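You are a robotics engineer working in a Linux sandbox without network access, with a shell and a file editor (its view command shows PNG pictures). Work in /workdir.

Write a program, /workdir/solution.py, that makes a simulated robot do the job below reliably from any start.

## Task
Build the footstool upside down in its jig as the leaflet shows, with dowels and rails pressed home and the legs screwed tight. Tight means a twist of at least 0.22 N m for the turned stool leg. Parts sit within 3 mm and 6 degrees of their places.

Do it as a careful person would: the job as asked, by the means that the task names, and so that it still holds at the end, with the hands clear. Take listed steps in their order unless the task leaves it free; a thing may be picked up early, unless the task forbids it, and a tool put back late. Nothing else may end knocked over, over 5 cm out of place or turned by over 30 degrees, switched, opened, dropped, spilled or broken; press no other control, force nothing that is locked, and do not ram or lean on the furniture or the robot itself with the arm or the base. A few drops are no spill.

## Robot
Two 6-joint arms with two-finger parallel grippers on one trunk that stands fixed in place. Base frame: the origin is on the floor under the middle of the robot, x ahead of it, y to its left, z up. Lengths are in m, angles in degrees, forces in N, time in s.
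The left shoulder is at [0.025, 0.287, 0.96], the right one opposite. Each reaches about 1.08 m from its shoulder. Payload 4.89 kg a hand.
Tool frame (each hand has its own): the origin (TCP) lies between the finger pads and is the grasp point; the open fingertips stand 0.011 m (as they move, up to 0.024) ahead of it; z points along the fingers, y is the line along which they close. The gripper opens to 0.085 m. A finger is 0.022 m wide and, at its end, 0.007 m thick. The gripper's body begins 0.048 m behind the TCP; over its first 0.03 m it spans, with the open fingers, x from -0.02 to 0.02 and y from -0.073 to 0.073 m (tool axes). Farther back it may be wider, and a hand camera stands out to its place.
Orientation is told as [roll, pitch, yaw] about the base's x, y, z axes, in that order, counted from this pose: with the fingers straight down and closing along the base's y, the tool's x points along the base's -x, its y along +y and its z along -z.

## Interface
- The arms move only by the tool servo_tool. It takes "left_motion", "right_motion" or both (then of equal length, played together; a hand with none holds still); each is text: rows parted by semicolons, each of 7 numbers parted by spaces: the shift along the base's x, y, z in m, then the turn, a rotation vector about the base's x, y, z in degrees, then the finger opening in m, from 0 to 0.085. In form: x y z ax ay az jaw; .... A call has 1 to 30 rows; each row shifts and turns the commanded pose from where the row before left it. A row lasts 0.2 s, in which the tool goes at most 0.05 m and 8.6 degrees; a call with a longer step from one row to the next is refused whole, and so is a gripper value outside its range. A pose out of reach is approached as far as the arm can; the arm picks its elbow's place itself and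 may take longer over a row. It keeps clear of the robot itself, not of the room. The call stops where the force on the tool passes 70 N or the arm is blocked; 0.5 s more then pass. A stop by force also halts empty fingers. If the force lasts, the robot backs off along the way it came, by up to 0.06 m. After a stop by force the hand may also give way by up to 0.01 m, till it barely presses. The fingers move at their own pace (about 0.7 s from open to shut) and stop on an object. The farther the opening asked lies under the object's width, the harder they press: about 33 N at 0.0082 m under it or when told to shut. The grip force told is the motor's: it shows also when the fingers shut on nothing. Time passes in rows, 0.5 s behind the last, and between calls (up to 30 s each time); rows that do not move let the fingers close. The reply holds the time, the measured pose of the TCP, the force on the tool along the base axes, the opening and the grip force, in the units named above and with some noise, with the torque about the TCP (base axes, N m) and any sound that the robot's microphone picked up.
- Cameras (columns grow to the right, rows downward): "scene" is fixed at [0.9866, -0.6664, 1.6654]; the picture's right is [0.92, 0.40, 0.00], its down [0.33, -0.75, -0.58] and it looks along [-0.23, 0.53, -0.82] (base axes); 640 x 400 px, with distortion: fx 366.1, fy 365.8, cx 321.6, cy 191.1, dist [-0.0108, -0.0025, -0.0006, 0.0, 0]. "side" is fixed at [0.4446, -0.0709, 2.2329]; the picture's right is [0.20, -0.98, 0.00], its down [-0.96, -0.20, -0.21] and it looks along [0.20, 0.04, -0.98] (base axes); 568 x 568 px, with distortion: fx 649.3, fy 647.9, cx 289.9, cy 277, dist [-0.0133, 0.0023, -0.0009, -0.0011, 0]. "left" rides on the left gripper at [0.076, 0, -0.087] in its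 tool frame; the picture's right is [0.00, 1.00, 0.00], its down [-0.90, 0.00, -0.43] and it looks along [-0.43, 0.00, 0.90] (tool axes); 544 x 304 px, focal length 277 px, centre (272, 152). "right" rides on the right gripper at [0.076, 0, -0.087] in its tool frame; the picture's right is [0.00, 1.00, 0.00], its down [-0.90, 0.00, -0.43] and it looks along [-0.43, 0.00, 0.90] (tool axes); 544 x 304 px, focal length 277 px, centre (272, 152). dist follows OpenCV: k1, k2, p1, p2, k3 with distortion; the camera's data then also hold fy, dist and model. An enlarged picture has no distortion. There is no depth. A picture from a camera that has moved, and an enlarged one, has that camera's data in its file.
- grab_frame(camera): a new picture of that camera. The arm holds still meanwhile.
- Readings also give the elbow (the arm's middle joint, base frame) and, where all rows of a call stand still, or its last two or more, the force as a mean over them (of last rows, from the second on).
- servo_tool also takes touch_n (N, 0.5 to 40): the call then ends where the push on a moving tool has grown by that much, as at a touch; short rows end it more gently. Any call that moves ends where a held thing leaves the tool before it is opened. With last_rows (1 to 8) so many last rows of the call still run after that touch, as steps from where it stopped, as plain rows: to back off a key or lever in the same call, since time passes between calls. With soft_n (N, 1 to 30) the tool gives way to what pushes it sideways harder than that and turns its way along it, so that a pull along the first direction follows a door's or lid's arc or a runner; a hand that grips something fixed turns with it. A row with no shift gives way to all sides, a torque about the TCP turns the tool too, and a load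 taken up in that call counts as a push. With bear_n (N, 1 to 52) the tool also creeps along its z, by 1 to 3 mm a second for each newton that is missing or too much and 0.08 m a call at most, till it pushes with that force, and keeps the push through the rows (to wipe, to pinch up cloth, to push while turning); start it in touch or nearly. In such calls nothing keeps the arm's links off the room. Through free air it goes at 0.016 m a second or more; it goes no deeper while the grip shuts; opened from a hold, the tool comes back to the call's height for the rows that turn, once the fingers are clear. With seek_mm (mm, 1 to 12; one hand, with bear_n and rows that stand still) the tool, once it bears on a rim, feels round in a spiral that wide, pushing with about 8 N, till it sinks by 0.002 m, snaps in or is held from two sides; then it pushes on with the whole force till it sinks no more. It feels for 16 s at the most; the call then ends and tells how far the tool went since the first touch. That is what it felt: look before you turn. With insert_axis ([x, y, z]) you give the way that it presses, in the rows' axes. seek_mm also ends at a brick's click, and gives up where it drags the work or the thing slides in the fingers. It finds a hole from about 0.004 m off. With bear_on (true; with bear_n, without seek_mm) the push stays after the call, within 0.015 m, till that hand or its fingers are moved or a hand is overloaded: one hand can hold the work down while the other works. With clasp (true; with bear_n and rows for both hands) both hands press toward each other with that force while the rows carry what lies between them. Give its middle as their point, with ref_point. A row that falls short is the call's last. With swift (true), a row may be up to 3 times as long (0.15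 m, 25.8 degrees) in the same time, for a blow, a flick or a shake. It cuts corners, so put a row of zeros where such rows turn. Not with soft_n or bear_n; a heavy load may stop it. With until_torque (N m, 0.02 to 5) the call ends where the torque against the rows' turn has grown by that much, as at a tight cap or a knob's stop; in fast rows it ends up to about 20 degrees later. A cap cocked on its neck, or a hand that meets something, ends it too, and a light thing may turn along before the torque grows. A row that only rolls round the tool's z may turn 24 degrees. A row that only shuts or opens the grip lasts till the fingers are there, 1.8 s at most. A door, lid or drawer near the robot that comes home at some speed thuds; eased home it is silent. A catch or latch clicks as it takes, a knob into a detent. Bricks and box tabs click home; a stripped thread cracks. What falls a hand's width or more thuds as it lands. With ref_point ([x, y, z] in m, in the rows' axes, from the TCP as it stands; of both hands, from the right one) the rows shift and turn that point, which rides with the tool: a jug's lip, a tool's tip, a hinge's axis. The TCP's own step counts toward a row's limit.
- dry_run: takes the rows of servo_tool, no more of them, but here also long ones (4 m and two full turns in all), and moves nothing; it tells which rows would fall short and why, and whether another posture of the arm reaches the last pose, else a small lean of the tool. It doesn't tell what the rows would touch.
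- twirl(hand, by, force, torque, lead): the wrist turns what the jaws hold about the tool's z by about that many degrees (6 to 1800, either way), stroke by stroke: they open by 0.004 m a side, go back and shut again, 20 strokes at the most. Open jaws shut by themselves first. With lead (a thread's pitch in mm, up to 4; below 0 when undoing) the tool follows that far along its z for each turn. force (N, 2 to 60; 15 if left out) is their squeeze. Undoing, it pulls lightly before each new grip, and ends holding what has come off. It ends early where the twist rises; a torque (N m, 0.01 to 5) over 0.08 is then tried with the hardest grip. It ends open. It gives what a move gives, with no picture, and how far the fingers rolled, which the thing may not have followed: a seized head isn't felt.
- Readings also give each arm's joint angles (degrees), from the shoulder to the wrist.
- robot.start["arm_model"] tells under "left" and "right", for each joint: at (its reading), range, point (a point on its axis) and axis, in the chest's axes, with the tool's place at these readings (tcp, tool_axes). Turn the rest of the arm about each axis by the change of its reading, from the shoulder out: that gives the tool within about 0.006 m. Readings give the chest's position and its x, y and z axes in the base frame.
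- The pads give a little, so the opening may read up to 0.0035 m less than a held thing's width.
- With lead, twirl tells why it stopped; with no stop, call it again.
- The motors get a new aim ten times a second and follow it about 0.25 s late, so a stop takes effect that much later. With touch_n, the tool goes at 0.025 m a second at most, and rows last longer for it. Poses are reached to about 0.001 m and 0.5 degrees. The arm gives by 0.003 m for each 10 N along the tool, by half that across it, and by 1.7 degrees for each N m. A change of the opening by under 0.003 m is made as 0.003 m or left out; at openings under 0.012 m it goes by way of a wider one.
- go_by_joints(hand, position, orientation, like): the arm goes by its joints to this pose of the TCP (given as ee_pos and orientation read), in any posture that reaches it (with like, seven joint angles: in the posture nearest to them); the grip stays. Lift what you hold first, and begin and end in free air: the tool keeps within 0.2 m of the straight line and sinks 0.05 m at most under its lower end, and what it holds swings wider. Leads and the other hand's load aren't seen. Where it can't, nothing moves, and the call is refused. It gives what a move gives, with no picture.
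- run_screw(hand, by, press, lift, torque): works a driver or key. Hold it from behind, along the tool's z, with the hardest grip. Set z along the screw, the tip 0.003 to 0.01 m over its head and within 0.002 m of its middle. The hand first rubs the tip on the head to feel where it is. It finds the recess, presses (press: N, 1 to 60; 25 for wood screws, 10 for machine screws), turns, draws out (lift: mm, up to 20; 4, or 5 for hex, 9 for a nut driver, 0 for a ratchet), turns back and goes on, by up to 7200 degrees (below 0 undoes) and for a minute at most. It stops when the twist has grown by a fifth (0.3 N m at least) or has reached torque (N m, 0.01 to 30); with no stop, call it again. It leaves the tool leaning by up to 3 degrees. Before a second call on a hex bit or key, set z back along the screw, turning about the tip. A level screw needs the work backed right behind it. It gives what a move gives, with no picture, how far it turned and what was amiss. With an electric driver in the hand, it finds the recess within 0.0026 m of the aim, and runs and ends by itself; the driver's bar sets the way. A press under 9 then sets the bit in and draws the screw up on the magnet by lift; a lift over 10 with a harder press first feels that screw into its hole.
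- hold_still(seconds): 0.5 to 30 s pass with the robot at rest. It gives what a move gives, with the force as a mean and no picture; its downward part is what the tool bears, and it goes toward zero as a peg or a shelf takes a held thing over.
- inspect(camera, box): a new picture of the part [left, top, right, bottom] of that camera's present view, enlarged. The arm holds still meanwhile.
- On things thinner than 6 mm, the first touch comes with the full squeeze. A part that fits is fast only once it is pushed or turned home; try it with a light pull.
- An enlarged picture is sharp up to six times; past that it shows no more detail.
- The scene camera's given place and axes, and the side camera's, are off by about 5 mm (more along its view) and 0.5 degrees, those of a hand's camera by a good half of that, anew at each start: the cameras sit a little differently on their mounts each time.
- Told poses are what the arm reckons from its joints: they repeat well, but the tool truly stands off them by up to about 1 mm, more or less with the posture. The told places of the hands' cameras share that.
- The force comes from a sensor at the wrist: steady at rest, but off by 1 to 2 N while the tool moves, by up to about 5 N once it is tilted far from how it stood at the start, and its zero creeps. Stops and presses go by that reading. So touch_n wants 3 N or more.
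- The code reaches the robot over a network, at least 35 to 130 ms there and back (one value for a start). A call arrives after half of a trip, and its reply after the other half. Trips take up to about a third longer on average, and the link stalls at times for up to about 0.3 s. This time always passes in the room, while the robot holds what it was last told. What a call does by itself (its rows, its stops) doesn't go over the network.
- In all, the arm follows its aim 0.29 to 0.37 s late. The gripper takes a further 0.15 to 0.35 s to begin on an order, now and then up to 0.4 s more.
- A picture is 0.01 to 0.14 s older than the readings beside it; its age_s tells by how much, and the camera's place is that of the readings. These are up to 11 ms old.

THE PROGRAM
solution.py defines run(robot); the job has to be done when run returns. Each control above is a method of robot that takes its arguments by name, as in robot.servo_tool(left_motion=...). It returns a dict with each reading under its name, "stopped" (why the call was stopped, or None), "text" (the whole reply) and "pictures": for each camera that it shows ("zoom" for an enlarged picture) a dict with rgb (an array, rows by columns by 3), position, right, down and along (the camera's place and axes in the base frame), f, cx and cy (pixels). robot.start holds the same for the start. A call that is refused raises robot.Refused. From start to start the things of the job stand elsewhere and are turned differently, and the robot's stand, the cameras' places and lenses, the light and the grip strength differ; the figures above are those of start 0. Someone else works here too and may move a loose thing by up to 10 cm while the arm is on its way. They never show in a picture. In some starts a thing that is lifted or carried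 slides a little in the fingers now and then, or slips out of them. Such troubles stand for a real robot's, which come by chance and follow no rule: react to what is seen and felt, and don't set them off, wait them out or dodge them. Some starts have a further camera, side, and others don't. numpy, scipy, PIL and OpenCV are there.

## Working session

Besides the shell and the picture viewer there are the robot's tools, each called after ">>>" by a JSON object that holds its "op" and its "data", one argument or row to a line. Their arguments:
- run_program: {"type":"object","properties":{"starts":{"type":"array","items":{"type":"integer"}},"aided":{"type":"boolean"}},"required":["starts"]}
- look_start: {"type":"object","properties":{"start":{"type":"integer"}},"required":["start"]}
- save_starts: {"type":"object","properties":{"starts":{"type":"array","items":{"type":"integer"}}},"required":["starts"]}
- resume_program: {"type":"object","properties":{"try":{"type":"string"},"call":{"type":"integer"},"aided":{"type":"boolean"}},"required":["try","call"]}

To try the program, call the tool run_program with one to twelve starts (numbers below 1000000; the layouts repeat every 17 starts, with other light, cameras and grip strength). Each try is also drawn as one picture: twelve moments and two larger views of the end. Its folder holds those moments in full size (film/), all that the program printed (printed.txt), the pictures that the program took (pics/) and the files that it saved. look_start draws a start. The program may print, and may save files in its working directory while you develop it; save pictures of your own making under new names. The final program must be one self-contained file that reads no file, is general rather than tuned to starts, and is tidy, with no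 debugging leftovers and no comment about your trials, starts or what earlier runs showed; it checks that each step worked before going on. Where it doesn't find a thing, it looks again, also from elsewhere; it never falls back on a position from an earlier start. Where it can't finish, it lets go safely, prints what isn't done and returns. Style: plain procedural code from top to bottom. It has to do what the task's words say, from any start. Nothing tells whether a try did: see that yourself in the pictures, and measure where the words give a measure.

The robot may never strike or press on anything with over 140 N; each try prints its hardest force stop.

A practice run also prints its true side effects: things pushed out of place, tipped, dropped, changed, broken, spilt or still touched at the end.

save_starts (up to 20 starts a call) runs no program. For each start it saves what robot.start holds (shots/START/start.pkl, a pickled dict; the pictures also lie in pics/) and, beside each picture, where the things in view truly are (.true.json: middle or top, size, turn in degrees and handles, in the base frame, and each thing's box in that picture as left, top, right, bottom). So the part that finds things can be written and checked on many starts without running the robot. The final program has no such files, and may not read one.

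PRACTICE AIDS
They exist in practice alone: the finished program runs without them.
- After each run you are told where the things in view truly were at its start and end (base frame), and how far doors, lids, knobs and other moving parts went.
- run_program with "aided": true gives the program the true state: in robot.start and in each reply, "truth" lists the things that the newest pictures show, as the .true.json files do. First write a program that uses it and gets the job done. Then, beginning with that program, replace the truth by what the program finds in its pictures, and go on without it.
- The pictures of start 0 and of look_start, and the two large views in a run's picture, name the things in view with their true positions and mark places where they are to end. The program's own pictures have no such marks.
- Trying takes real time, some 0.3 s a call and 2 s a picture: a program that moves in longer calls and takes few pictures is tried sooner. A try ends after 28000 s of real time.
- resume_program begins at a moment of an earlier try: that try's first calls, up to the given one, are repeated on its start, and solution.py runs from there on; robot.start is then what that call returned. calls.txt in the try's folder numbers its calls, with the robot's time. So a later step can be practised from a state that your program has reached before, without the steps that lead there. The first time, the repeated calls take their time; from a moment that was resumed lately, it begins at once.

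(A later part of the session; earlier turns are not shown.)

```bash
cd /workdir; cat src/55_stock.py src/60_planning.py
```

```text
# ---------------------------------------------------------------- keeping the model of the bench true

LANES = (-0.48, -0.27, -0.06, 0.2, 0.48)
ROWS = ((0.52, 0.74, -0.04), (0.76, 0.74, 0.06), (0.74, 0.96, -0.06), (0.97, 0.96, 0.04))
OTHER_LANES = (-0.64, -0.38, -0.16, 0.08, 0.34, 0.64)
OTHER_ROWS = ((0.45, 0.66, 0.04), (0.88, 0.74, -0.04), (0.84, 1.08, 0.04))


def relocate(group, motion):
    for thing in group:
        thing.pose = motion @ thing.pose


def steady(part):
    """Takes the noise out of the pose of a part that stands or lies level on the bench or the seat."""
    axis = part.pose[:3, 2]
    level_axis = np.sign(axis[2]) * UP if abs(axis[2]) > 0.7 else unit(axis * (1, 1, 0))
    level = turned(part.pose, np.degrees(np.cross(axis, level_axis)), part.pose[:3, 3])
    if length(apply(level, part.shape.corners) - apply(part.pose, part.shape.corners)).max() < 0.0022:
        part.pose = level
    for ground in (job.bench_z, job.bench_z + SEAT_THICKNESS):
        if abs(bottom_of(part) - ground) < 0.002:
            part.pose = shifted(part.pose, (ground - bottom_of(part)) * UP)


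def follow_seat(views):
    """Moves the model of the stool to where the views show it, as the seat has some play in the jig."""
    relocate(stool(), pose((job.bench_z + SEAT_THICKNESS - job.seat.pose[2, 3]) * UP))
    spread = (0.002, 0.002, 0.0003, 1e-4, 1e-4, 0.4)
    relocate(stool(), best_motion(stool(), views, job.things, spread, REACHES, job.seat.pose).motion)


def height_in(place, views, part=None):
    """How high over its place the views show a part that is engaged there; None if they show none."""
    goal, found = job.seat.pose @ place.local, []
    probe = part or new_thing(place.kind, goal)
    believed = probe.pose
    for height in np.arange(0.001, HANDLING[place.kind].engaged + 0.004, 0.004):
        probe.pose = shifted(goal, height * UP)
        found.append(fit(probe, views, (0.0005, 0.0005, 0.003, 1, 1, 0.5), REACHES[1:]))
    probe.pose = believed
    best = max(found, key=lambda thing: thing.score + 0.3 * thing.firmness)
    offsets = apply(best.pose, best.shape.corners) - apply(goal, best.shape.corners)
    lowest = best.shape.corners[:, 2] < best.shape.corners[:, 2].min() + 0.002
    plain = best.score * (1 + 12 / (best.evidence + 3)) > 0.42
    if not plain or length(offsets[lowest, :2].mean(axis=0)) > 0.002 or not is_upright(best):
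        return None
    return offsets[:, 2].mean() + np.ptp(offsets[:, 2]) / 4


def take_stock(views, area, thorough):
    """Brings the model up to date with new views: what is still there, what has gone and what is new."""
    follow_seat(views)
    for thing in loose(*RESTS):
        found = fit(thing, views, UPRIGHT if thing.kind in PARTS else LEVEL)
        if found.score < (0.42 if found.evidence > 100 else -0.2):
            job.things = without(job.things, thing, *thing.fittings)
        elif found.evidence > 100:
            relocate([thing] + thing.fittings, found.pose @ inverse(thing.pose))
    for place in open_places():
        goal = job.seat.pose @ place.local
        if sum(in_view(view, new_thing(place.kind, goal)) for view in views) >= 3:
            job.things, place.part = without(job.things, place.part), None
            height = height_in(place, views) if missing(place.kind) else None
            if height is not None:
                place.part = new_thing(place.kind, shifted(goal, height * UP))
                job.things.append(place.part)
    identify(views, area, thorough)
    for part in loose():
        steady(part)
    job.just_looked = True


def open_places():
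    """The places that are still to be done in the leaflet's present step."""
    to_do = [place for place in job.places if not place.done]
    return [place for place in to_do if place.kind == to_do[0].kind]


def look_again(spot):
    """Looks round a spot, and then farther afield for as long as a part is missing."""
    spot = np.append(np.clip(spot[:2], (job.bench_front + 0.05, -0.6), (1.05, 0.6)), job.bench_z)
    lanes = sorted(LANES, key=lambda y: abs(y - spot[1]))
    near = length(grid(*map(np.arange, MAP_SIZE)) * CELL + MAP_CORNER - spot[:2]).reshape(MAP_SIZE) < 0.2
    views = look_round(spot, 0.32, [min(HANDS, key=lambda hand: length(BASE[hand] - spot))])
    take_stock(views, near, False)
    for some, rows, thorough in ((lanes[:2], ROWS, False), (lanes[2:], ROWS, True), (OTHER_LANES, OTHER_ROWS, True)):
        if any(map(missing, PARTS)):
            views += sweep(sorted(some), rows)
            take_stock(views, job.inset > 0, thorough)


def survey():
    """Finds the bench and the seat, calibrates the cameras on the seat, and finds all the other things."""
    views = []
    for lanes, rows in ((LANES, ROWS), (OTHER_LANES, OTHER_ROWS)):
        views += sweep(lanes, rows)
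        find_bench(views)
        levels = functools.lru_cache(None)(lambda z: level_map(views, z))
        for seat_thing in candidates("seat", RESTS["seat"], (0,), False, views, levels, job.inset > 0, 1)[:1]:
            calibrate(seat_thing, views)
            job.seat = seat_thing if fit(seat_thing, views, LEVEL).score > 0.4 else None
        if job.seat:
            break
    else:
        raise Trouble("the seat is not to be seen", None)
    job.things, job.bench_z = with_fittings(job.seat), job.seat.pose[2, 3] - SEAT_THICKNESS
    identify(views, job.inset > 0, True)
    views += look_round(job.seat.pose[:3, 3], 0.24)
    before = job.seat.pose
    calibrate(job.seat, views)
    job.seat.pose = pose(job.seat.pose[:3, 3], turn_between(np.eye(4), job.seat.pose) * UP)
    relocate(job.seat.fittings, job.seat.pose @ inverse(before))
    job.bench_z = job.seat.pose[2, 3] - SEAT_THICKNESS
    take_stock(views, job.inset > 0, True)
    if any(map(missing, PARTS)):
        take_stock(views + sweep(OTHER_LANES, OTHER_ROWS), job.inset > 0, True)


def has_changed(view, spot):
    """Whether a view shows, near a spot, bare bench in place of a part or wood in place of the bench."""
    if any(bench_share(part, [view]) > 0.35 for part in loose() if distance(part, spot) < 0.15):
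        return True
    camera, wood = camera_pose(view), view.masks[::3, ::3, 2] > 0
    pixels = 3 * np.argwhere(wood)[:, ::-1]
    rays = np.column_stack([(pixels - view.centre) / view.focal, np.ones(len(pixels))]) @ camera[:3, :3].T
    points = camera[:3, 3] + rays * (camera[2, 3] - job.bench_z) / np.maximum(-rays[:, 2:], 0.01)
    stray = np.zeros(wood.shape, dtype=np.uint8)
    stray[wood] = ((length(points - spot) < 0.15) & (job.inset[tuple(cells(points).T)] > 0.02)
                   & ~hidden(points, camera[:3, 3], job.things))
    return cv2.erode(stray, np.ones((4, 4))).sum() > 3


# ---------------------------------------------------------------- choosing grips

JAW_ROOM = 0.008


def grip_pose(tilt, aside, below, roll, width):
    """The tool leaning toward -x, with its fingertips' middle that far along x from a point and below it."""
    return (pose((aside, 0, -below), (0, -tilt, 0)) @ pose(turn=(0, 0, roll)) @ FINGERS_DOWN
            @ pose((0, 0, -fingertip(width))))


def make_grips(top, width, ways, leans=(0,), for_fitting=True):
    """Grips from a frame on a part's top, closing along its y, for ways of (cost, tilt, aside, below) in mm.

    With a lean, the tool takes the part that much askew, and the part turns to the pads as they shut."""
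    grips = []
    for cost, tilt, aside, below in ways:
        pads = top @ pose((aside / 1000, 0, -below / 2000))
        for roll, lean in grid((0, 180), leans):
            grips.append(SimpleNamespace(
                cost=cost + 0.3 * (roll == 0 and tilt > 0) + abs(lean) / 4, width=width, for_fitting=for_fitting,
                pose=top @ grip_pose(tilt, aside / 1000, below / 1000, roll, width),
                askew=pads @ pose(turn=(lean, 0, 0)) @ inverse(pads),
                opening=width + JAW_ROOM + below / 1000 * np.sin(np.radians(abs(lean)))))
    return grips


def dowel_grips():
    """Grips that put enough of the pads on a dowel; the deep ones only serve to shift one that is lying."""
    ways = []
    for tilt, aside, below in grid((0, 15, 30, 45, 60), (-4.5, -2, 0, 3, 6), (4, 7, 10, 13)):
        axis = np.column_stack([np.zeros((60, 2)), -np.arange(60) / 2000])
        across, _, ahead = apply(inverse(grip_pose(tilt, aside / 1000, below / 1000, 0, 0.01)), axis).T
        covered = np.sum((np.abs(across) < 0.011) & (ahead < fingertip(0.01))) / 2
        if covered > 5.5:
            ways.append((tilt / 22 + abs(aside) / 8 + 0.3 * max(12 - covered, 0), tilt, aside, below))
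    deep = [(4, tilt, 3.3 - 11 * np.cos(np.radians(tilt)), below) for tilt, below in grid((45, 60, 90), (15, 22, 28))]
    return make_grips(pose(0.015 * UP), 0.01, ways) + make_grips(pose(0.015 * UP), 0.01, deep, for_fitting=False)


def rail_grips():
    ways = [(tilt / 20 + abs(aside) / 25 + 2 * (below < 10), tilt, aside, below)
            for tilt, aside, below in grid((0, 15, 30, 45), (0, -25, 25, -50), (18, 8))]
    return make_grips(pose(RAIL_HEIGHT / 2 * UP), 0.02, ways, (0, 12, -12, 20, -20))


def block_grips():
    """Grips across the block's parallel faces and, to fetch it nearer, across a slanted face and a corner."""
    ways = [(0, 0, 0, 12), (0.7, 15, 0, 12), (1.5, 30, 0, 11), (2.5, 45, 0, 10), (2, 0, 0, 7), (4, 60, 0, 12)]
    grips = []
    for side in (0, 180):
        grips += make_grips(pose((0, 0.0033, BLOCK_HEIGHT / 2), (0, 0, side)), 0.035, ways, (0, 12, -12))
        for mirror in (1, -1):
            top = pose((-0.0175 * mirror, 0.0033, BLOCK_HEIGHT / 2), (0, 0, side - 45 * mirror))
            grips += make_grips(top, 0.06, [(2 + tilt / 20, tilt, 2, 17) for tilt in (15, 30, 45, 55, 65)], (0, 8, -8), False)
    return grips


def leg_grips():
    """Grips on the leg's foot and, for one that is lying, near its middle."""
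    ways = [(0, 0, 0, 30), (0.6, 15, 0, 30), (1.3, 30, 0, 24), (2.2, 45, 4, 22), (2.6, 60, 6, 60), (2.6, 75, 8, 70),
            (3, 90, 10, 70), (3.5, 90, 5, 70), (4, 60, 6, 18), (4.5, 90, 8, 12)]
    top = pose(LEG_LENGTH / 2 * UP)
    return make_grips(top, 0.032, ways) + make_grips(top, 0.032, [(4, 115, 6, 80), (5, 135, 4, 80)], for_fitting=False)


def handling(places, spins, grips, meets, engaged, touch):
    """How a kind of part is fitted. Its places are in the seat's frame, and spins turn it into a pose that is
    just the same. It meets its mate, and may be let go, at these heights; touch is the push to lower it by."""
    return SimpleNamespace(places=places, spins=np.array(spins), grips=sorted(grips, key=lambda grip: grip.cost),
                           meets=meets, engaged=engaged, touch=touch)


ROUND = [pose(turn=(0, 0, yaw)) for yaw in range(0, 360, 15)]
OVER = pose(turn=(0, 180, 0))
HANDLING = {
    "dowel": handling([pose((x, y, DOWEL_HEIGHT - 0.015)) for x, y in HOLES],
                      ROUND + [spin @ OVER for spin in ROUND], dowel_grips(), 0.0125, 0.007, 7),
    "long rail": handling([pose((x, 0, RAIL_HEIGHT / 2), (0, 0, 90)) for x in (0.10, -0.10)],
                          ROUND[::12], rail_grips(), DOWEL_HEIGHT, 0.012, 12),
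    "short rail": handling([pose((0, y, RAIL_HEIGHT / 2)) for y in (0.13, -0.13)],
                           ROUND[::12], rail_grips(), RAIL_HEIGHT, 0.012, 12),
    "block": handling([pose((x, y, BLOCK_HEIGHT / 2), (0, 0, np.degrees(np.arctan2(-np.sign(x), np.sign(y)))))
                       for x, y in STUDS], [np.eye(4), OVER], block_grips(), STUD_HEIGHT, 0.024, 8),
    "leg": handling([pose((x, y, BLOCK_HEIGHT + LEG_LENGTH / 2)) for x, y in STUDS],
                    ROUND, leg_grips(), STUD_HEIGHT - BLOCK_HEIGHT, 0.008, 8),
}


def stances(hand, ways, opening, things):
    """Ways are rows of stacks of tool poses. For each column: the joints at its first pose, and what it
    costs to go through all its poses, which is infinite where one is out of reach or not clear."""
    joints, reached = solve_arm(hand, np.array(ways))
    bend, roll = np.degrees(joints[..., 2].min(axis=0)), np.degrees(joints[..., 5])
    able = reached.all(axis=0) & (bend > 11) & (np.abs(roll).max(axis=0) < 165) & (np.ptp(roll, axis=0) < 60)
    gaps = np.full(len(able), 0.03)
    for row in joints:
        if able.any():
            gaps[able] = np.minimum(gaps[able], arm_clearance(hand, row[able], opening, things, other_arm=False))
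            able &= gaps > 0.0008
    cost = 500 * np.maximum(0.006 - gaps, 0) + 30 * (0.03 - gaps) + np.maximum(35 - bend, 0) / 15
    return joints[0], np.where(able, cost + 0.5 * np.abs(joints[0, :, 4] - np.pi / 2), np.inf)


def way_in(hand, tools):
    """The poses by which a hand comes to a grip, backward from there; in the last one it stands off to look."""
    inward = unit((BASE[hand] - tools[..., :3, 3]) * (1, 1, 0))
    return [shifted(backed(tools, back), aside * inward)
            for back, aside in ((0, 0), (0.012, 0), (0.03, 0), (0.055, 0.01), (0.08, 0.02))]


def pick_stances(hand, part, grip):
    """The stances for taking a part by a grip, one for each of its spins. They are kept for one step."""
    if (hand, id(grip)) not in part.stances:
        tools = part.pose @ HANDLING[part.kind].spins @ grip.askew @ grip.pose
        ways = way_in(hand, tools) + [shifted(tools, 0.02 * UP)]
        part.stances[hand, id(grip)] = stances(hand, ways, grip.opening, without(job.things, part))
    return part.stances[hand, id(grip)]


def place_stances(hand, kind, goal, heights, grip):
    """The stances for bringing a part down through these heights over a goal, one for each of its spins."""
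    ways = [shifted(goal @ HANDLING[kind].spins @ grip.pose, height * UP) for height in heights]
    return stances(hand, ways + [backed(ways[-1], by) for by in (0.02, 0.05)], grip.width + JAW_ROOM, job.things)


def lies_free(part, others):
    """Whether a part can be lifted without lifting one of the other things."""
    lifted = apply(np.array([shifted(part.pose, rise * UP) for rise in (0, 0.008, 0.016, 0.03)]), part.shape.core)
    gaps = clearance(lifted, 0.0, others)
    return gaps[1:].min() > min(gaps[0], 0) - 0.002


def plan_carry(parts, goal, heights, grips):
    """The cheapest way to take one of the parts to a goal by one of the grips, or None."""
    kind, options = parts[0].kind, []
    spins, parts = HANDLING[kind].spins, [part for part in parts if lies_free(part, without(job.things, part))]
    for grip in grips:
        if options and grip.cost + 0.8 > min(option.cost for option in options):
            break
        for hand in HANDS:
            if not solve_arm(hand, goal @ spins @ grip.pose)[1].any():
                continue
            takeable = [part for part in parts if pick_stances(hand, part, grip)[1].min() < np.inf]
            ends, end_costs = place_stances(hand, kind, goal, heights, grip) if takeable else (None, None)
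            for part in takeable:
                starts, start_costs = pick_stances(hand, part, grip)
                costs = grip.cost + start_costs[:, None] + end_costs + 0.3 * length(starts[:, None] - ends)
                costs += sum(3 if old is grip else 1.5 for old in part.tried)
                a, b = np.unravel_index(costs.argmin(), costs.shape)
                if costs[a, b] < np.inf:
                    options.append(SimpleNamespace(cost=costs[a, b], hand=hand, part=part, grip=grip,
                                                   spin=spins[a], goal=goal @ spins[b], end=ends[b]))
    for plan in sorted(options, key=lambda option: option.cost)[:4]:
        grip = plan.grip
        start = solve_arm(plan.hand, shifted(plan.part.pose @ plan.spin @ grip.askew @ grip.pose, 0.02 * UP))[0]
        if find_path(plan.hand, start, plan.end, grip.width, without(job.things, plan.part),
                     load_of(plan.part, grip.pose), other_arm=False):
            return plan
    return None


def has_room(kind, frame, things):
    return clearance(apply(frame, SHAPES[kind].core)[None], 0.0, things)[0] > 0.01


def plan_fitting(parts, place):
    """The cheapest way to take one of the parts straight to its place, or None."""
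    rules, goal = HANDLING[place.kind], job.seat.pose @ place.local
    heights = (rules.meets + 0.025, rules.meets + 0.012, rules.meets, rules.engaged - 0.002)
    grips = [grip for grip in rules.grips if grip.for_fitting]
    return plan_carry(parts, goal, heights, grips) if has_room(place.kind, goal, loose()) else None


def resting(kind, point, lying=False):
    """The poses in which a part can stand, or lie, on a point."""
    turns = ROUND[:1] if len(SHAPES[kind].profile) else ROUND[::2]
    if lying:
        turns = [spin @ pose(turn=RESTS[kind][1][0]) for spin in ROUND[::3]]
    return [shifted(turn, point - bottom_of(new_thing(kind, turn)) * UP) for turn in turns]


def plan_resting(parts, frame):
    """The cheapest way to put one of the parts down in a pose, or None."""
    if not has_room(parts[0].kind, frame, without(job.things, job.seat)):
        return None
    return plan_carry(parts, frame, (0.025, 0.012, 0), HANDLING[parts[0].kind].grips)


def can_be_taken(part):
    return lies_free(part, without(job.things, part)) and any(
        pick_stances(hand, part, grip)[1].min() < np.inf for grip in HANDLING[part.kind].grips for hand in HANDS)


def blockers(part):
    """The loose parts that lie on a part, or in the way of the best grip that it would have without them."""
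    others, options = without(loose(), part), []
    on_top = [other for other in others if not lies_free(part, [other])]
    for grip in HANDLING[part.kind].grips:
        for hand in HANDS:
            ways = np.array(way_in(hand, part.pose @ HANDLING[part.kind].spins @ grip.askew @ grip.pose))
            costs = grip.cost + stances(hand, ways, grip.opening, without(job.things, *loose()))[1]
            options.append((costs.min(), hand, grip.opening, solve_arm(hand, ways[:, costs.argmin()])[0]))
    cost, hand, opening, joints = min(options, key=lambda option: option[0])
    gaps = [arm_clearance(hand, joints, opening, things, other_arm=False).min()
            for things in [[]] + [[other] for other in others]]
    return on_top + [other for other, gap in zip(others, gaps[1:]) if gap < min(gaps[0], 0.003) and cost < np.inf]


def free_points(kind, liking, count):
    """The points of the bench that are liked best among those with room for a part."""
    room = cv2.distanceTransform(np.uint8(height_map(job.things) == 0), cv2.DIST_L2, 5) * CELL
    points = grid(np.arange(0.5, 1.1, 0.03), np.arange(-0.7, 0.7, 0.03), [job.bench_z])
    room = np.minimum(room, job.inset - 0.02)[tuple(cells(points).T)] - SHAPES[kind].radius
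    likings, best = np.where(room > 0.015, liking(points) + 2 * np.minimum(room, 0.06), -np.inf), []
    while len(best) < count and likings.max() > -np.inf:
        best.append(points[likings.argmax()])
        likings[length(points - best[-1]) < 0.05] = -np.inf
    return best


def plan_regrip(parts, place):
    """A way to stand one of the parts down where either hand can take it on to its place, or None."""
    on_seat = apply(job.seat.pose, [(0, 0, 0), (-0.03, 0, 0), (0, -0.05, 0), (0, 0.05, 0)])
    on_bench = free_points(place.kind, lambda points: -length(points - on_seat[1] + (0.2, 0, 0)), 6)
    for point in (*on_seat, *on_bench):
        options = []
        for frame in resting(place.kind, point):
            plan = plan_resting(parts, frame)
            onward = plan and plan_fitting([new_thing(place.kind, frame)], place)
            if onward:
                options.append((plan.cost + onward.cost, plan))
        if options:
            return min(options, key=lambda pair: pair[0])[1]
    return None


def plan_aside(part, keep_clear):
    """A way to put a part down well away from some things, or None."""
    def liking(points):
        away = np.min([distance(thing, points) for thing in keep_clear], axis=0)
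        far = np.min([length(points - BASE[hand]) for hand in HANDS], axis=0)
        return 3 * np.minimum(away, 0.15) - 0.5 * length(points - part.pose[:3, 3]) - 4 * np.maximum(far - 0.8, 0)

    for lying in (False, True)[:1 + (len(part.shape.profile) > 0)]:
        for point in free_points(part.kind, liking, 5):
            plans = list(filter(None, (plan_resting([part], frame) for frame in resting(part.kind, point, lying))))
            if plans:
                return min(plans, key=lambda plan: plan.cost)
    return None


def plan_push(points, part, slide=np.zeros(3)):
    """The cheapest way to push down on one of the points with shut fingertips, and slide on from it; or None."""
    options = []
    for hand in HANDS:
        for tilt in (0, 15, 30, 45, 52):
            edge = 0.011 * np.sign(tilt) * np.array([np.cos(np.radians(tilt)), -np.sin(np.radians(tilt))])
            tools = np.array([pose(point) @ spin @ grip_pose(tilt, *edge, roll, 0.0)
                              for point in points for spin in ROUND for roll in (0, 180)])
            ways = [shifted(tools, by) for by in (0.025 * UP, 0.012 * UP, 0 * UP, slide / 2, slide)]
            joints, costs = stances(hand, ways, 0.0, without(job.things, part))
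            costs += tilt / 15 + 0.5 * length(joints - joints_now(hand))
            options.append(SimpleNamespace(cost=costs.min(), hand=hand, tool=tools[costs.argmin()], slide=slide))
    best = min(options, key=lambda option: option.cost)
    return best if best.cost < np.inf else None


def plan_drag(part):
    """A way to slide a part that cannot be gripped to where it can be; or None. A round one goes lengthwise."""
    others, middle = without(job.things, part), part.pose[:3, 3]
    core, lying_round = apply(part.pose, part.shape.core), len(part.shape.profile) and not is_upright(part)
    if lying_round:
        points = [middle + part.shape.corners[:, 0].max() * UP]
    else:
        points = [np.append(0.9 * point[:2] + 0.1 * middle[:2], top_of(part))
                  for point in core[core[:, 2] > top_of(part) - 0.003][::2]]
    slides = [far * way for far in (0.025, 0.04, 0.06) for way in circle(16)
              if not lying_round or abs(way @ part.pose[:3, 2]) > 0.85]
    gaps = np.array([clearance(core + 0.002 * UP + np.linspace(0, 1, 7)[:, None, None] * slide, 0.0, others)
                     for slide in slides])
    far = np.min([length(middle + slides - BASE[hand]) for hand in HANDS], axis=0)
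    merits = 3 * gaps[:, -1] - 2 * np.maximum(far, 0.9) - 0.3 * length(np.array(slides))
    for k in [k for k in np.argsort(-merits) if gaps[k].min() > min(gaps[k, 0], 0.004) - 0.002][:8]:
        job.things, moved = others, new_thing(part.kind, shifted(part.pose, slides[k]))
        job.things, helps = others + [part], can_be_taken(moved) and job.inset[tuple(cells(moved.pose[:3, 3]))] > 0.04
        push = helps and plan_push(sorted(points, key=lambda point: -point @ slides[k])[:3], part, slides[k])
        if push:
            return push
    return None


def plan_strokes(leg, goal):
    """The hand, and the tool's poses along the longest clockwise stroke round a leg, for screwing it on."""
    options = []
    for hand in HANDS:
        for tilt, below in ((0, 0.03), (10, 0.03), (20, 0.03), (30, 0.024), (40, 0.02)):
            for roll in (0, 180):
                grip = shifted(grip_pose(tilt, 0, below, roll, 0.03), (LEG_LENGTH / 2 + 0.003) * UP)
                tools = np.array([goal @ pose(turn=(0, 0, yaw)) @ grip for yaw in range(0, -360, -8)])
                joints, costs = stances(hand, [tools, backed(tools, 0.05)], 0.05, without(job.things, leg))
                for first in range(len(tools)):
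                    run = (first + np.arange(29)) % len(tools)
                    smooth = np.append(True, np.abs(np.diff(joints[run], axis=0)).max(axis=1) < 0.5)
                    run = run[np.logical_and.accumulate(smooth & (costs[run] < 3))]
                    if len(run) > 4:
                        options.append((40 / len(run) + tilt / 30 + costs[run].max()
                                        + 0.1 * length(joints[first] - joints_now(hand)), hand, tools[run]))
    if not options:
        raise Trouble("a leg cannot be reached for turning", goal[:3, 3])
    return min(options, key=lambda option: option[0])[1:]
```

```bash
cd /workdir; cat src/70_handling.py src/80_run.py; cat dev/hooks.py dev/build.py
```

```text
# ---------------------------------------------------------------- picking up and putting down

def approach(hand, tool):
    """Goes in along the fingers to a pose, and stops if something is in the way."""
    for targets in (way_in(hand, tool)[2:0:-1], [tool]):
        stopped = send(hand, steps_through([tool_now(hand), *targets], 0.005) + still(1), touch_n=5)
        if stopped and length(tool_now(hand)[:3, 3] - tool[:3, 3]) > 0.003:
            raise Trouble("the fingers met something on the way", tool[:3, 3])


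def grip_firmly(hand, kind, width):
    """Shuts the fingers and checks that what they hold is about as wide as it should be."""
    opening = job.opening[hand]
    set_opening(hand, 0.0)
    if abs(job.reading[hand + "_grip_width"] - width) > 0.003 + 0.1 * width:
        set_opening(hand, opening)
        raise Trouble(f"the fingers did not close on the {kind}", tool_now(hand)[:3, 3])


def centred(grip, planned):
    """A grip as the flat pads allow it: a part can only slide along them and swing between them."""
    off = inverse(planned) @ grip
    return planned @ pose(off[:3, 3] * (1, 0, 1), turn_between(np.eye(4), off) * (0, 1, 0))


def pick(plan):
    """Takes a last look at a part from close by, grips it and lifts it a little."""
    hand, part, grip = plan.hand, plan.part, plan.grip
    part.tried.append(grip)
    job.snapped = False
    part.pose, spot = part.pose @ plan.spin, part.pose[:3, 3]
    job.opening[hand] = grip.opening
    travel(hand, way_in(hand, part.pose @ grip.askew @ grip.pose)[-1], 0.03)
    view, just_looked, job.just_looked = look(hand), job.just_looked, False
    found = fit(part, [view], (0.003, 0.003, 0.0003, 0.5, 0.5, 3))
    if found.score < (0.1 if just_looked else 0.2):
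        raise Trouble(f"the {part.kind} is not where it was", spot)
    part.pose = found.pose
    if not just_looked and has_changed(view, spot):
        raise Trouble("something has been moved", spot)
    approach(hand, part.pose @ grip.askew @ grip.pose)
    grip_firmly(hand, part.kind, grip.width)
    origin = part.pose @ grip.askew
    job.hold = SimpleNamespace(hand=hand, part=part, grip=centred(inverse(origin) @ tool_now(hand), grip.pose),
                               planned=grip.pose, width=job.reading[hand + "_grip_width"], origin=origin)
    move(hand, shifted(tool_now(hand), 0.02 * UP), 0.007)


def release(hand):
    """Opens the fingers and draws them back."""
    job.hold, width = None, job.hold.width
    set_opening(hand, width + JAW_ROOM + 0.001)
    move(hand, backed(tool_now(hand), 0.05), 0.015)


def lower(hand, tool, touch):
    """Goes gently down to a pose, or till the push is that many newtons."""
    return move(hand, tool, max(0.001, length(tool[:3, 3] - tool_now(hand)[:3, 3]) / 28), touch_n=touch)


def drag(push):
    """Slides a part along with a light push of the shut fingertips on its top, and looks where it went."""
    job.opening[push.hand] = 0.0
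    travel(push.hand, shifted(push.tool, 0.025 * UP), 0.03)
    move(push.hand, shifted(push.tool, 0.006 * UP), 0.005)
    lower(push.hand, shifted(push.tool, -0.005 * UP), 4)
    pressing = shifted(tool_now(push.hand), -0.002 * UP)
    send(push.hand, steps_through([tool_now(push.hand), pressing, shifted(pressing, push.slide)], 0.0025) + still(1))
    move(push.hand, shifted(tool_now(push.hand), 0.03 * UP), 0.007)
    look_again(push.tool[:3, 3])


def put_down(goal):
    """Stands the held part down in a pose."""
    hand, part = job.hold.hand, job.hold.part
    travel(hand, shifted(goal, 0.025 * UP) @ job.hold.grip)
    move(hand, shifted(goal, 0.015 * UP) @ job.hold.grip)
    lower(hand, shifted(goal, -0.002 * UP) @ job.hold.grip, 4)
    release(hand)
    part.pose = goal


# ---------------------------------------------------------------- setting a part in its place

def sights(part, goal):
    """What the watching camera enlarges: the foot of a part over its place, or both ends of a rail."""
    reach = 0.7 * part.shape.corners[:, 0].max() if "rail" in part.kind else 0
    low = bottom_of(part) if part.kind == "leg" else part.pose[2, 3]
    height = 0.7 * low + 0.3 * bottom_of(new_thing(part.kind, goal)) - goal[2, 3]
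    return shifted(goal, height * UP)[:3, 3] + np.unique([-reach, reach])[:, None] * goal[:3, 0]


def post_watcher(hand, part, goal):
    """Takes a hand's camera to where it has a clear side view of a part, across the other hand's fingers."""
    target, tool = sights(part, goal).mean(axis=0), tool_now(OTHER[hand])
    points = apply(part.pose, part.shape.corners)
    points = points[points[:, 2] < points[:, 2].min() + 0.005][::3]
    points = np.vstack([points, points + 0.006 * UP, points - 0.01 * UP, sights(part, goal)])
    centres, radii = robot_balls(OTHER[hand])
    now = tool_now(hand) @ CAMERA
    eyes = [now[:3, 3]] if unit(target - now[:3, 3]) @ now[:3, 2] > 0.97 and length(target - now[:3, 3]) < 0.5 else []
    stays = len(eyes)
    eyes += [target + far * unit(out + slope * UP) for far in (0.27, 0.35, 0.44) for slope in (0.4, 0.6, 0.9)
             for out in circle(24) if length(target + far * out - BASE[hand]) < 1.0]
    costs = []
    for eye in eyes:
        rays, line = unit(points - eye), unit(eye - target)
        along = rays @ (centres - eye).T
        covered = (dot(centres - eye, centres - eye) - along ** 2 < radii ** 2) & (along < length(points - eye)[:, None])
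        covered = covered.any(axis=1) | hidden(points, eye, without(job.things, part))
        costs.append(3 * covered.mean() - 1.5 * min(abs(line @ tool[:3, 1]), 0.7) + line[2]
                     + 2 * length(eye - target) + 0.5 * length(eye - now[:3, 3])
                     + 4 * max(MIRROR[hand] * (eye - target)[1], 0))
    if stays and costs[0] < min(costs) + 0.5:
        return True
    return aim_camera(hand, [eyes[k] for k in np.argsort(costs)[:80]], target)


def stool_views(hand, part, goal, watched):
    """Views of a part. The stool is lined up on the working hand's view, and the watcher's views on the stool."""
    own = look(hand)
    follow_seat([own])
    if not watched:
        return [own]
    views = [look(OTHER[hand], point, 0.035 if part.kind == "dowel" else 0.055) for point in sights(part, goal)]
    spread = (0.0015, 0.0015, 0.0002, 0.2, 0.2, 0.1)
    motion = best_motion(without(stool(), part), views, job.things, spread, REACHES, camera_pose(views[0])).motion
    for view in views:
        view.correction = inverse(motion)
    return [own] + views


def find_in_hand(views):
    """Finds how the held part sits between the fingers, which may have let it slide or swing."""
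    hold, tool = job.hold, tool_now(job.hold.hand)
    pads, believed, found = tool @ pose((0, 0, 0.015)), tool @ inverse(centred(hold.grip, hold.planned)), []
    for slide, swing in sorted(grid((0, 0.005, -0.005, 0.01), (0, 7, -7, 14, -14)).tolist(),
                               key=lambda start: abs(start[0]) * 1000 + abs(start[1])):
        hold.part.pose = shifted(turned(believed, swing * pads[:3, 1], pads[:3, 3]), -slide * UP)
        found.append(fit(hold.part, views, (0.003, 0.0001, 0.003, 0.02, 5, 0.1), REACHES, pads))
        found[-1].merit = found[-1].score + 0.5 * found[-1].firmness - 0.1 * (len(found) > 1)
        if found[0].merit > 0.72:
            break
    best = max(found, key=lambda thing: thing.merit)
    hold.part.pose = best.pose if best.score > 0.3 else believed
    hold.grip = inverse(hold.part.pose) @ tool
    if best.score <= 0.3:
        raise Trouble(f"the {hold.part.kind} has turned in the fingers", tool[:3, 3])


def set_in(place, goal):
    """Lines the held part up over its place, lowers it, and lets go once it is seen to be engaged."""
    hand, part, rules = job.hold.hand, job.hold.part, HANDLING[place.kind]
    others, local = without(job.things, part), inverse(job.seat.pose) @ goal

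    def part_at(height):
        return shifted(job.seat.pose @ local, height * UP)

    def tool_at(height):
        return part_at(height) @ job.hold.grip

    def part_height():
        return part.pose[2, 3] - part_at(0)[2, 3]

    travel(hand, tool_at(rules.meets + 0.025), 0.03)
    move(hand, tool_at(rules.meets + 0.015))
    watched = post_watcher(OTHER[hand], part, goal)
    find_in_hand(stool_views(hand, part, part_at(0), watched))
    for attempt in range(4):
        for _ in range(3):
            joints, reached = solve_arm(hand, np.array([tool_at(rules.meets + 0.01), tool_at(rules.engaged)]))
            if not reached.all() or arm_clearance(hand, joints, job.hold.width, others).min() < 0:
                raise Trouble(f"the {part.kind} sits badly in the fingers", goal[:3, 3])
            move(hand, tool_at(rules.meets + 0.01), 0.01)
            move(hand, tool_at(rules.meets + 0.005), 0.002)
            find_in_hand(stool_views(hand, part, part_at(0), watched))
            off = apply(part.pose, part.shape.corners) - apply(part_at(part_height()), part.shape.corners)
            if length(off).max() < 0.0006 + 0.005 * part.shape.radius:
                break
        heights = np.arange(0, rules.engaged, 0.001)
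        gaps = arm_clearance(hand, solve_arm(hand, np.array([tool_at(h) for h in heights]))[0], job.hold.width, others)
        floor = heights[gaps < 0.0015].max(initial=-0.002)
        move(hand, tool_at(rules.meets + 0.002), 0.001)
        lower(hand, tool_at(floor), rules.touch)
        if part_height() > rules.engaged and attempt:
            send(hand, still(3), bear_n=rules.touch + 3, seek_mm=3, insert_axis=[0, 0, -1])
        if part_height() < rules.engaged + 0.001:
            height = height_in(place, stool_views(hand, part, part_at(0), watched), part)
            if height is not None and height < rules.engaged + 0.002:
                release(hand)
                place.part, part.pose = part, shifted(job.seat.pose @ place.local, height * UP)
                return
        move(hand, shifted(tool_now(hand), (rules.meets + 0.01 - part_height()) * UP), 0.005)
        find_in_hand(stool_views(hand, part, part_at(0), watched))
    raise Trouble(f"the {part.kind} does not go into its place", goal[:3, 3])


# ---------------------------------------------------------------- pressing and screwing home

def press(place, spots, force):
    """Pushes a part down with shut fingertips, on one of the spots of its top."""
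    goal, top = job.seat.pose @ place.local, place.part.shape.corners[:, 2].max()
    push = plan_push(apply(goal, [(x, y, top) for x, y in spots]), place.part)
    if push is None:
        raise Trouble(f"the {place.kind} cannot be reached for pressing", goal[:3, 3])
    over = top_of(place.part) - goal[2, 3] - top
    job.opening[push.hand] = 0.0
    travel(push.hand, shifted(push.tool, (over + 0.015) * UP), 0.03)
    move(push.hand, shifted(push.tool, (over + 0.004) * UP), 0.005)
    lower(push.hand, shifted(push.tool, -(0.004 + force / 2000) * UP), force)
    move(push.hand, shifted(push.tool, (over + 0.02) * UP), 0.007)
    return push.hand


def twist_on(leg, hand):
    """The torque with which a hand turns a leg clockwise, as its wrist reads it."""
    lever = tool_now(hand)[:3, 3] - leg.pose[:3, 3]
    return job.reading[hand + "_wrist_torque"][2] + np.cross(lever, job.reading[hand + "_force"])[2]


def screw_tight(place):
    """Turns a leg clockwise, stroke by stroke, till the fingers twist it well beyond what counts as tight."""
    leg, seat_before = place.part, job.seat.pose
    hand, stroke = plan_strokes(leg, job.seat.pose @ place.local)
    job.opening[hand] = 0.05
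    travel(hand, backed(stroke[0], 0.05), 0.03)
    follow_seat([look(hand)])
    stroke = job.seat.pose @ inverse(seat_before) @ stroke
    angles = np.arange(len(stroke)) * length(turn_between(stroke[0], stroke[1]))
    sinking = (angles / 360 * THREAD_PITCH + np.minimum(angles / 60, 1) * 0.001)[:, None]
    rows, wanted = steps_through(shifted(stroke, -sinking * UP), swing=8.5), TIGHT + 0.12
    approach(hand, stroke[0])
    for _ in range(int(7 * 360 / angles[-1]) + 4):
        grip_firmly(hand, "leg", 0.03)
        if not send(hand, rows, until_torque=TIGHT + 0.03):
            set_opening(hand, 0.04)
            send(hand, [-row for row in rows[::-1]] + still(1))
            continue
        twists = []
        for _ in range(3):
            move(hand, turned(tool_now(hand), -2.5 * UP, leg.pose[:3, 3]))
            twists.append(twist_on(leg, hand))
        set_opening(hand, 0.04)
        if np.median(twists) - twist_on(leg, hand) > wanted:
            move(hand, backed(tool_now(hand), 0.05), 0.015)
            return hand
        reached = np.argmin([length(turn_between(tool, tool_now(hand))) for tool in stroke])
        send(hand, steps_through([tool_now(hand), *stroke[:reached + 1][::-1]], swing=8.5) + still(1))
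        wanted = max(wanted - 0.03, TIGHT + 0.04)
    raise Trouble("the leg does not come tight", leg.pose[:3, 3])


def is_home(place, hand):
    """Looks whether a part is all the way down in its place."""
    goal, part = job.seat.pose @ place.local, place.part
    height = height_in(place, stool_views(hand, part, goal, post_watcher(OTHER[hand], part, goal)), part)
    if height is None:
        raise Trouble(f"the {place.kind} is not seen in its place", goal[:3, 3])
    place.done = height <= 0.0015
    part.pose = shifted(job.seat.pose @ place.local, (0 if place.done else height) * UP)
    return place.done


EXTRA_PRESS = True


def finish(place, hand=None):
    """Brings a part that is engaged in its place all the way home. Dowels and rails snap as they get there;
    a block mostly slides there by itself."""
    if place.kind == "leg":
        hand = screw_tight(place)
    elif place.kind == "block":
        if hand and is_home(place, hand):
            return
        hand = press(place, [(0.02, -0.012), (-0.02, -0.012), (0, -0.016)], 20)
    else:
        end = 0 if place.kind == "dowel" else place.part.shape.corners[:, 0].max() / 2
        for x in (0, end, -end):
            if x == 0 and hand is None or not job.snapped or EXTRA_PRESS and end:
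                hand = press(place, [(x, 0)], 40)
    job.snapped = False
    if not is_home(place, hand):
        raise Trouble(f"the {place.kind} does not go home", place.part.pose[:3, 3])


# ---------------------------------------------------------------- the job

def carry_aside(plan):
    pick(plan)
    put_down(plan.goal)
    plan.part.tried = []


def stand_aside(things, keep_clear):
    """Puts the first of the things that can be moved in a free spot, and tells whether there was one."""
    for thing in filter(can_be_taken, things):
        plan = plan_aside(thing, [job.seat, thing, *keep_clear])
        if plan:
            carry_aside(plan)
            return True
    return False


def next_step():
    """Does the next thing that can be done; False if there is none."""
    places = open_places()
    for place in places:
        if place.part:
            finish(place)
            return True
    for part in loose():
        part.stances = {}
    parts = loose(places[0].kind)
    covers = [leg for leg in loose("leg") if not is_upright(leg) and bottom_of(leg) > job.bench_z + 0.005]
    for cover in sorted(covers, key=lambda leg: -top_of(leg)) if any(map(missing, PARTS)) else ():
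        spot = cover.pose[:3, 3]
        if stand_aside([cover], loose()):
            look_again(spot)
            return True
    if not parts:
        return False
    base = min(BASE.values(), key=lambda base: sum(length(part.pose[:3, 3] - base) for part in parts))
    places.sort(key=lambda place: -length((job.seat.pose @ place.local)[:3, 3] - base))
    for place in places:
        plan = plan_fitting(parts, place)
        if plan:
            pick(plan)
            set_in(place, plan.goal)
            finish(place, plan.hand)
            return True
    for place in places if any(map(can_be_taken, parts)) else ():
        plan = plan_regrip(parts, place)
        if plan:
            carry_aside(plan)
            return True
    return stand_aside(parts, []) or any(stand_aside(blockers(part), parts) for part in parts)


def clear_hands():
    """Puts a held part back, or else down where it is, and draws the hands out from among the parts."""
    if job.hold:
        hand = job.hold.hand
        try:
            move(hand, shifted(tool_now(hand), 0.02 * UP), 0.007)
            put_down(job.hold.origin)
        except Trouble:
            if job.hold:
                lower(hand, shifted(tool_now(hand), (job.bench_z - bottom_of(job.hold.part)) * UP), 4)
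                release(hand)
    for hand in HANDS:
        if arm_clearance(hand, [joints_now(hand)], job.opening[hand], job.things, other_arm=False)[0] < 0.012:
            move(hand, backed(tool_now(hand), 0.05), 0.005, touch_n=10)


def build():
    """Works through the leaflet's steps; after a step that went wrong it clears the hands and looks again."""
    spot, troubles = None, 0
    while open_places() and troubles < 30:
        try:
            if spot is not None:
                clear_hands()
                look_again(spot)
            spot = None
            if not next_step():
                troubles += 9
                raise Trouble(f"no {open_places()[0].kind} is to be had", job.seat.pose[:3, 3])
        except Trouble as trouble:
            print(f"Looking again: {trouble.args[0]}.")
            spot, troubles = trouble.args[1], troubles + 1


def run(robot):
    vars(job).update(
        robot=robot, reading=robot.start, plain=robot.start["pictures"], chance=np.random.default_rng(0),
        opening=dict.fromkeys(HANDS, OPEN), mount=dict.fromkeys(HANDS, np.eye(4)), bench_warmth=dict.fromkeys(HANDS, 0),
        bench_z=BENCH_HEIGHT, bench_front=MAP_CORNER[0], things=[], seat=None, hold=None, snapped=False,
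        places=[SimpleNamespace(kind=kind, local=local, part=None, done=False)
                for kind in PARTS for local in HANDLING[kind].places])
    for stage in (survey, build, clear_hands, lambda: park("left"), lambda: park("right")):
        try:
            if job.seat or stage is not build:
                stage()
        except (Trouble, robot.Refused) as trouble:
            print(f"Stopped: {trouble.args[0]}.")
    undone = [place.kind for place in job.places if not place.done]
    print("Not done: " + ", ".join(f"{undone.count(kind)} x {kind}" for kind in PARTS if kind in undone) + "."
          if undone else "The footstool is built.")


# ================================================================ DEV HOOKS (not part of the final program)
import base64, io, os, pickle, time, traceback, zlib
np.set_printoptions(precision=4, suppress=True, linewidth=200)
D = SimpleNamespace(call=0, f=None, depth=0, t=0.0, truth=None, n=0, fits=[], troubles=0)
_GRIPS = [g for k in HANDLING for g in HANDLING[k].grips]
_IDS = {id(s): ("s", k) for k, s in SHAPES.items()} | {id(g): ("g", i) for i, g in enumerate(_GRIPS)}


class _P(pickle.Pickler):
    def persistent_id(self, o):
        return _IDS.get(id(o))


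class _U(pickle.Unpickler):
    def persistent_load(self, p):
        return SHAPES[p[1]] if p[0] == "s" else _GRIPS[min(p[1], len(_GRIPS) - 1)]


def dumps(o):
    b = io.BytesIO(); _P(b).dump(o); return zlib.compress(b.getvalue())


def loads(b):
    return _U(io.BytesIO(zlib.decompress(b))).load()


def snapshot(full=False):
    keep = {id(t): t.stances for t in job.things}
    for t in job.things: t.stances = {}
    s = {k: v for k, v in vars(job).items() if k not in ("robot", "plain", "reading", "inset")}
    s["reading"] = {k: v for k, v in job.reading.items() if k not in ("pictures", "arm_model")}
    if full:
        s["inset"] = np.uint8(np.clip(job.inset / CELL, 0, 255))
        s["plain"] = {h: {k: (np.zeros(v.shape, np.uint8) if k == "rgb" else v) for k, v in job.plain[h].items()} for h in HANDS}
    s["call"] = D.call
    b = dumps(s)
    for t in job.things: t.stances = keep[id(t)]
    return b


def log(*a):
    if D.f:
        D.f.write(f"[{D.call} t={D.t:.0f} cpu={time.process_time():.0f}] " + "  " * D.depth + " ".join(str(x) for x in a) + "\n"); D.f.flush()


def mm(v):
    return "(" + ",".join(f"{x*1000:.1f}" for x in np.ravel(v)) + ")"


def dg(v):
    return "(" + ",".join(f"{x:.1f}" for x in np.ravel(v)) + ")"


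class Proxy:
    def __init__(self, robot):
        self.r, self.start, self.Refused = robot, robot.start, robot.Refused

    def __getattr__(self, name):
        def call(**kw):
            try:
                r = getattr(self.r, name)(**kw)
            except self.r.Refused as e:
                log("REFUSED", name, e); raise
            D.call += 1; D.t = r.get("t", D.t)
            if r.get("truth"): D.truth = r["truth"]
            opts = {k: v for k, v in kw.items() if not k.endswith("motion")}
            if name not in ("grab_frame", "inspect"):
                hand = kw.get("hand") or ("left" if "left_motion" in kw else "right")
                heard = [l for l in r["text"].split("\n") if "heard" in l]
                if r["stopped"] or heard or opts or VERBOSE:
                    log("~", name, hand, opts, "STOP:" + r["stopped"] if r["stopped"] else "", heard or "", "p", mm(r[hand + "_ee_pos"]), "F", dg(r[hand + "_force"]),
                        "M", np.round(r[hand + "_wrist_torque"], 2), "w", mm(r[hand + "_grip_width"]))
            return r
        return call


def truth_of(kind, p):
    key = {"dowel": "dowel", "long rail": "long", "short rail": "short", "block": "block", "leg": "leg"}[kind]
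    c = [t for t in (D.truth or []) if key in t["name"] and "centre" in t]
    if not c: return ""
    t = min(c, key=lambda t: length(np.array(t["centre"]) - p))
    return f"truth{mm(t['centre'])} tilt {t.get('tilt')} yaw {t.get('yaw')}"


def about(part):
    c = apply(part.pose, (part.shape.corners.max(0) + part.shape.corners.min(0)) / 2)
    return f"{part.kind}{mm(c)} z{np.round(part.pose[:3, 2], 3)} " + truth_of(part.kind, c)


def wrap(name, before=None, after=None):
    if name not in globals(): return
    f = globals()[name]

    def g(*a, **k):
        if before: log(name, before(*a, **k))
        D.depth += 1
        try:
            r = f(*a, **k)
        except Trouble as e:
            D.depth -= 1; log(name, "TROUBLE", e.args[0]); raise
        D.depth -= 1
        if after:
            s = after(r, *a, **k)
            if s is not None: log(name, "->", s)
        return r
    globals()[name] = g


def fits():
    if not D.fits: return ""
    b = max(D.fits, key=lambda t: getattr(t, "merit", t.score + 0.3 * t.firmness))
    return f"[{len(D.fits)}: s{b.score:.2f} f{b.firmness:.2f} n{b.evidence}]" if b.score > 0.15 else ""


def record(tag, views, extra=None):
    D.fits = []
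    if D.f:
        os.makedirs("rec", exist_ok=True)
        open(f"rec/{D.call:04d}_{tag}.pkl", "wb").write(pickle.dumps(dict(
            state=snapshot(), views=[(v.hand, v.call, v.reading, v.correction, v.picture) for v in views], extra=extra, truth=D.truth)))
    return ""


def _tag_view(v, hand, picture):
    v.call, v.reading = D.call, {k: x for k, x in job.reading.items() if k not in ("pictures", "arm_model", "truth", "text")}
    v.picture = {k: x for k, x in picture.items() if k != "rgb"}
    v.rgb = picture["rgb"]


def grip_text(grip):
    return f"grip(cost {grip.cost:.1f} tilt {np.degrees(np.arccos(-grip.pose[2, 2])):.0f} p{mm(grip.pose[:3, 3])} lean {length(turn_between(np.eye(4), grip.askew)):.0f})"


def install():
    wrap("read_picture", None, _tag_view)
    wrap("survey", lambda: "", lambda r: "\n   " + "\n   ".join(about(t) for t in loose()) + f"\n   missing {[(k, missing(k)) for k in RESTS if missing(k)]} seat {mm(job.seat.pose[:3, 3])}")
    wrap("look_again", lambda s: mm(s), lambda r, s: f"missing {[(k, missing(k)) for k in RESTS if missing(k)]}\n   " + "\n   ".join(about(t) for t in loose() if length(t.pose[:2, 3] - s[:2]) < 0.2))
    wrap("take_stock", lambda v, *a: record("stock", v) + str(len(v)))
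    wrap("pick", lambda p: f"{p.hand} {about(p.part)} {grip_text(p.grip)} cost {p.cost:.1f} goal {mm(p.goal[:3, 3])}", lambda r, p: f"width {mm(job.hold.width)} " + D.seen)
    wrap("has_changed", lambda v, s: record("changed", [v], s), lambda r, *a: r or None)
    wrap("fit", None, lambda r, t, v, *a, **k: setattr(D, "seen", f"look s{r.score:.2f} n{r.evidence} moved {mm(r.pose[:3, 3] - t.pose[:3, 3])}"))
    wrap("put_down", lambda g: mm(g[:3, 3]))
    wrap("set_in", lambda pl, g: f"{pl.kind} {mm(g[:3, 3])}", lambda r, pl, g: about(pl.part))
    wrap("post_watcher", None, lambda r, h, *a: f"{r} {mm((tool_now(h) @ CAMERA)[:3, 3])}")
    wrap("stool_views", None, lambda r, *a: "corr " + " ".join(mm(apply(v.correction, a[2][:3, 3]) - a[2][:3, 3]) for v in r[:2]) + f" seat {mm(job.seat.pose[:3, 3])} yaw {turn_between(np.eye(4), job.seat.pose)[2]:.2f}")
    wrap("find_in_hand", lambda v, *a: record("hand", v), lambda r, *a: f"{about(job.hold.part)} off {mm((inverse(job.hold.planned) @ job.hold.grip)[:3, 3])} {dg(turn_between(np.eye(4), inverse(job.hold.planned) @ job.hold.grip))} " + fits())
    wrap("height_in", lambda pl, v, *a: record("height", v, ([p is pl for p in job.places].index(True), len(a))), lambda r, pl, v, *a: None if r is None and not a and not fits() else ("None" if r is None else mm(r)) + " " + fits())
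    wrap("fit", None, lambda r, *a, **k: D.fits.append(r))
    wrap("fit", None, lambda r, t, v, *a, **k: f"{t.kind} moved {mm(r.pose[:3, 3] - t.pose[:3, 3])} {dg(turn_between(t.pose, r.pose))} score {r.score:.2f} firm {r.firmness:.2f} ev {r.evidence}" if len(v) <= 3 else None)
    wrap("press", lambda pl, s, f: f"{pl.kind} {s[0]} {f}")
    wrap("drag", lambda p: f"{p.hand} {mm(p.tool[:3, 3])} z{p.tool[:3, 2]} slide {mm(p.slide)}")
    wrap("screw_tight", lambda pl, *a: "")
    wrap("twist_on", None, lambda r, *a: round(r, 2))
    wrap("is_home", None, lambda r, pl, *a: f"{r} {about(pl.part)}")
    wrap("clear_hands", lambda: setattr(D, "troubles", D.troubles + 1) or "")
    wrap("park", lambda h: h)
    wrap("stand_aside", lambda t, *a: [x.kind for x in t], lambda r, *a: r)
    wrap("plan_regrip", lambda *a: "")
    for name in EXTRA_WRAPS:
        wrap(name, lambda *a, **k: "", lambda r, *a, **k: str(r)[:80].replace("\n", " "))
    step = globals()["next_step"]

    def next_step_():
        os.makedirs("state", exist_ok=True)
        open(f"state/{D.call:04d}.bin", "wb").write(snapshot(True))
        log("=== STEP", {k: sum(int(p.done) for p in job.places if p.kind == k) for k in PARTS})
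        if STOP_WHEN and eval(STOP_WHEN): raise SystemExit
        return step()
    globals()["next_step"] = next_step_


_real_run = run


def run(robot):
    D.f = open("dbg.txt", "w")
    D.truth = robot.start.get("truth")
    install()
    if STATE:
        def restore():
            s = loads(base64.b64decode(STATE))
            s["inset"] = np.float32(s["inset"]) * CELL
            D.call = s.pop("call"); s.pop("reading")
            vars(job).update(s)
        globals()["survey"] = restore
        robot.start.setdefault("pictures", {})
    try:
        exec(PRELUDE, globals())
        _real_run(Proxy(robot))
    except SystemExit:
        pass
    except Exception:
        log(traceback.format_exc()); print(traceback.format_exc()[-1500:])
    log("END", {k: sum(int(p.done) for p in job.places if p.kind == k) for k in PARTS})
"""python dev/build.py [final] [state=RUN/CALL] [stop=EXPR] [verbose] [pre=FILE] [wrap=a,b]"""
import sys,glob,base64
a=dict((x.split('=',1)+[''])[:2] for x in sys.argv[1:])
src=''.join(open(f).read() for f in sorted(glob.glob('/workdir/src/*.py')))
if 'final' not in a:
    st=''
    if 'state' in a:
        r,c=a['state'].rsplit('/',1); d=glob.glob(f'/workdir/runs/{r}*')[0]
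        st=base64.b64encode(open(f'{d}/state/{int(c):04d}.bin','rb').read()).decode()
    pre=open(a['pre']).read() if 'pre' in a else ''
    src+=f"\n\nSTATE = {st!r}\nSTOP_WHEN = {a.get('stop','')!r}\nVERBOSE = {'verbose' in a}\nPRELUDE = {pre!r}\nEXTRA_WRAPS = {[x for x in a.get('wrap','').split(',') if x]!r}\n"+open('/workdir/dev/hooks.py').read()
compile(src,'s','exec')
open('/workdir/solution.py','w').write(src.rstrip()+'\n')
print(len(src.split('\n')),'lines')
```

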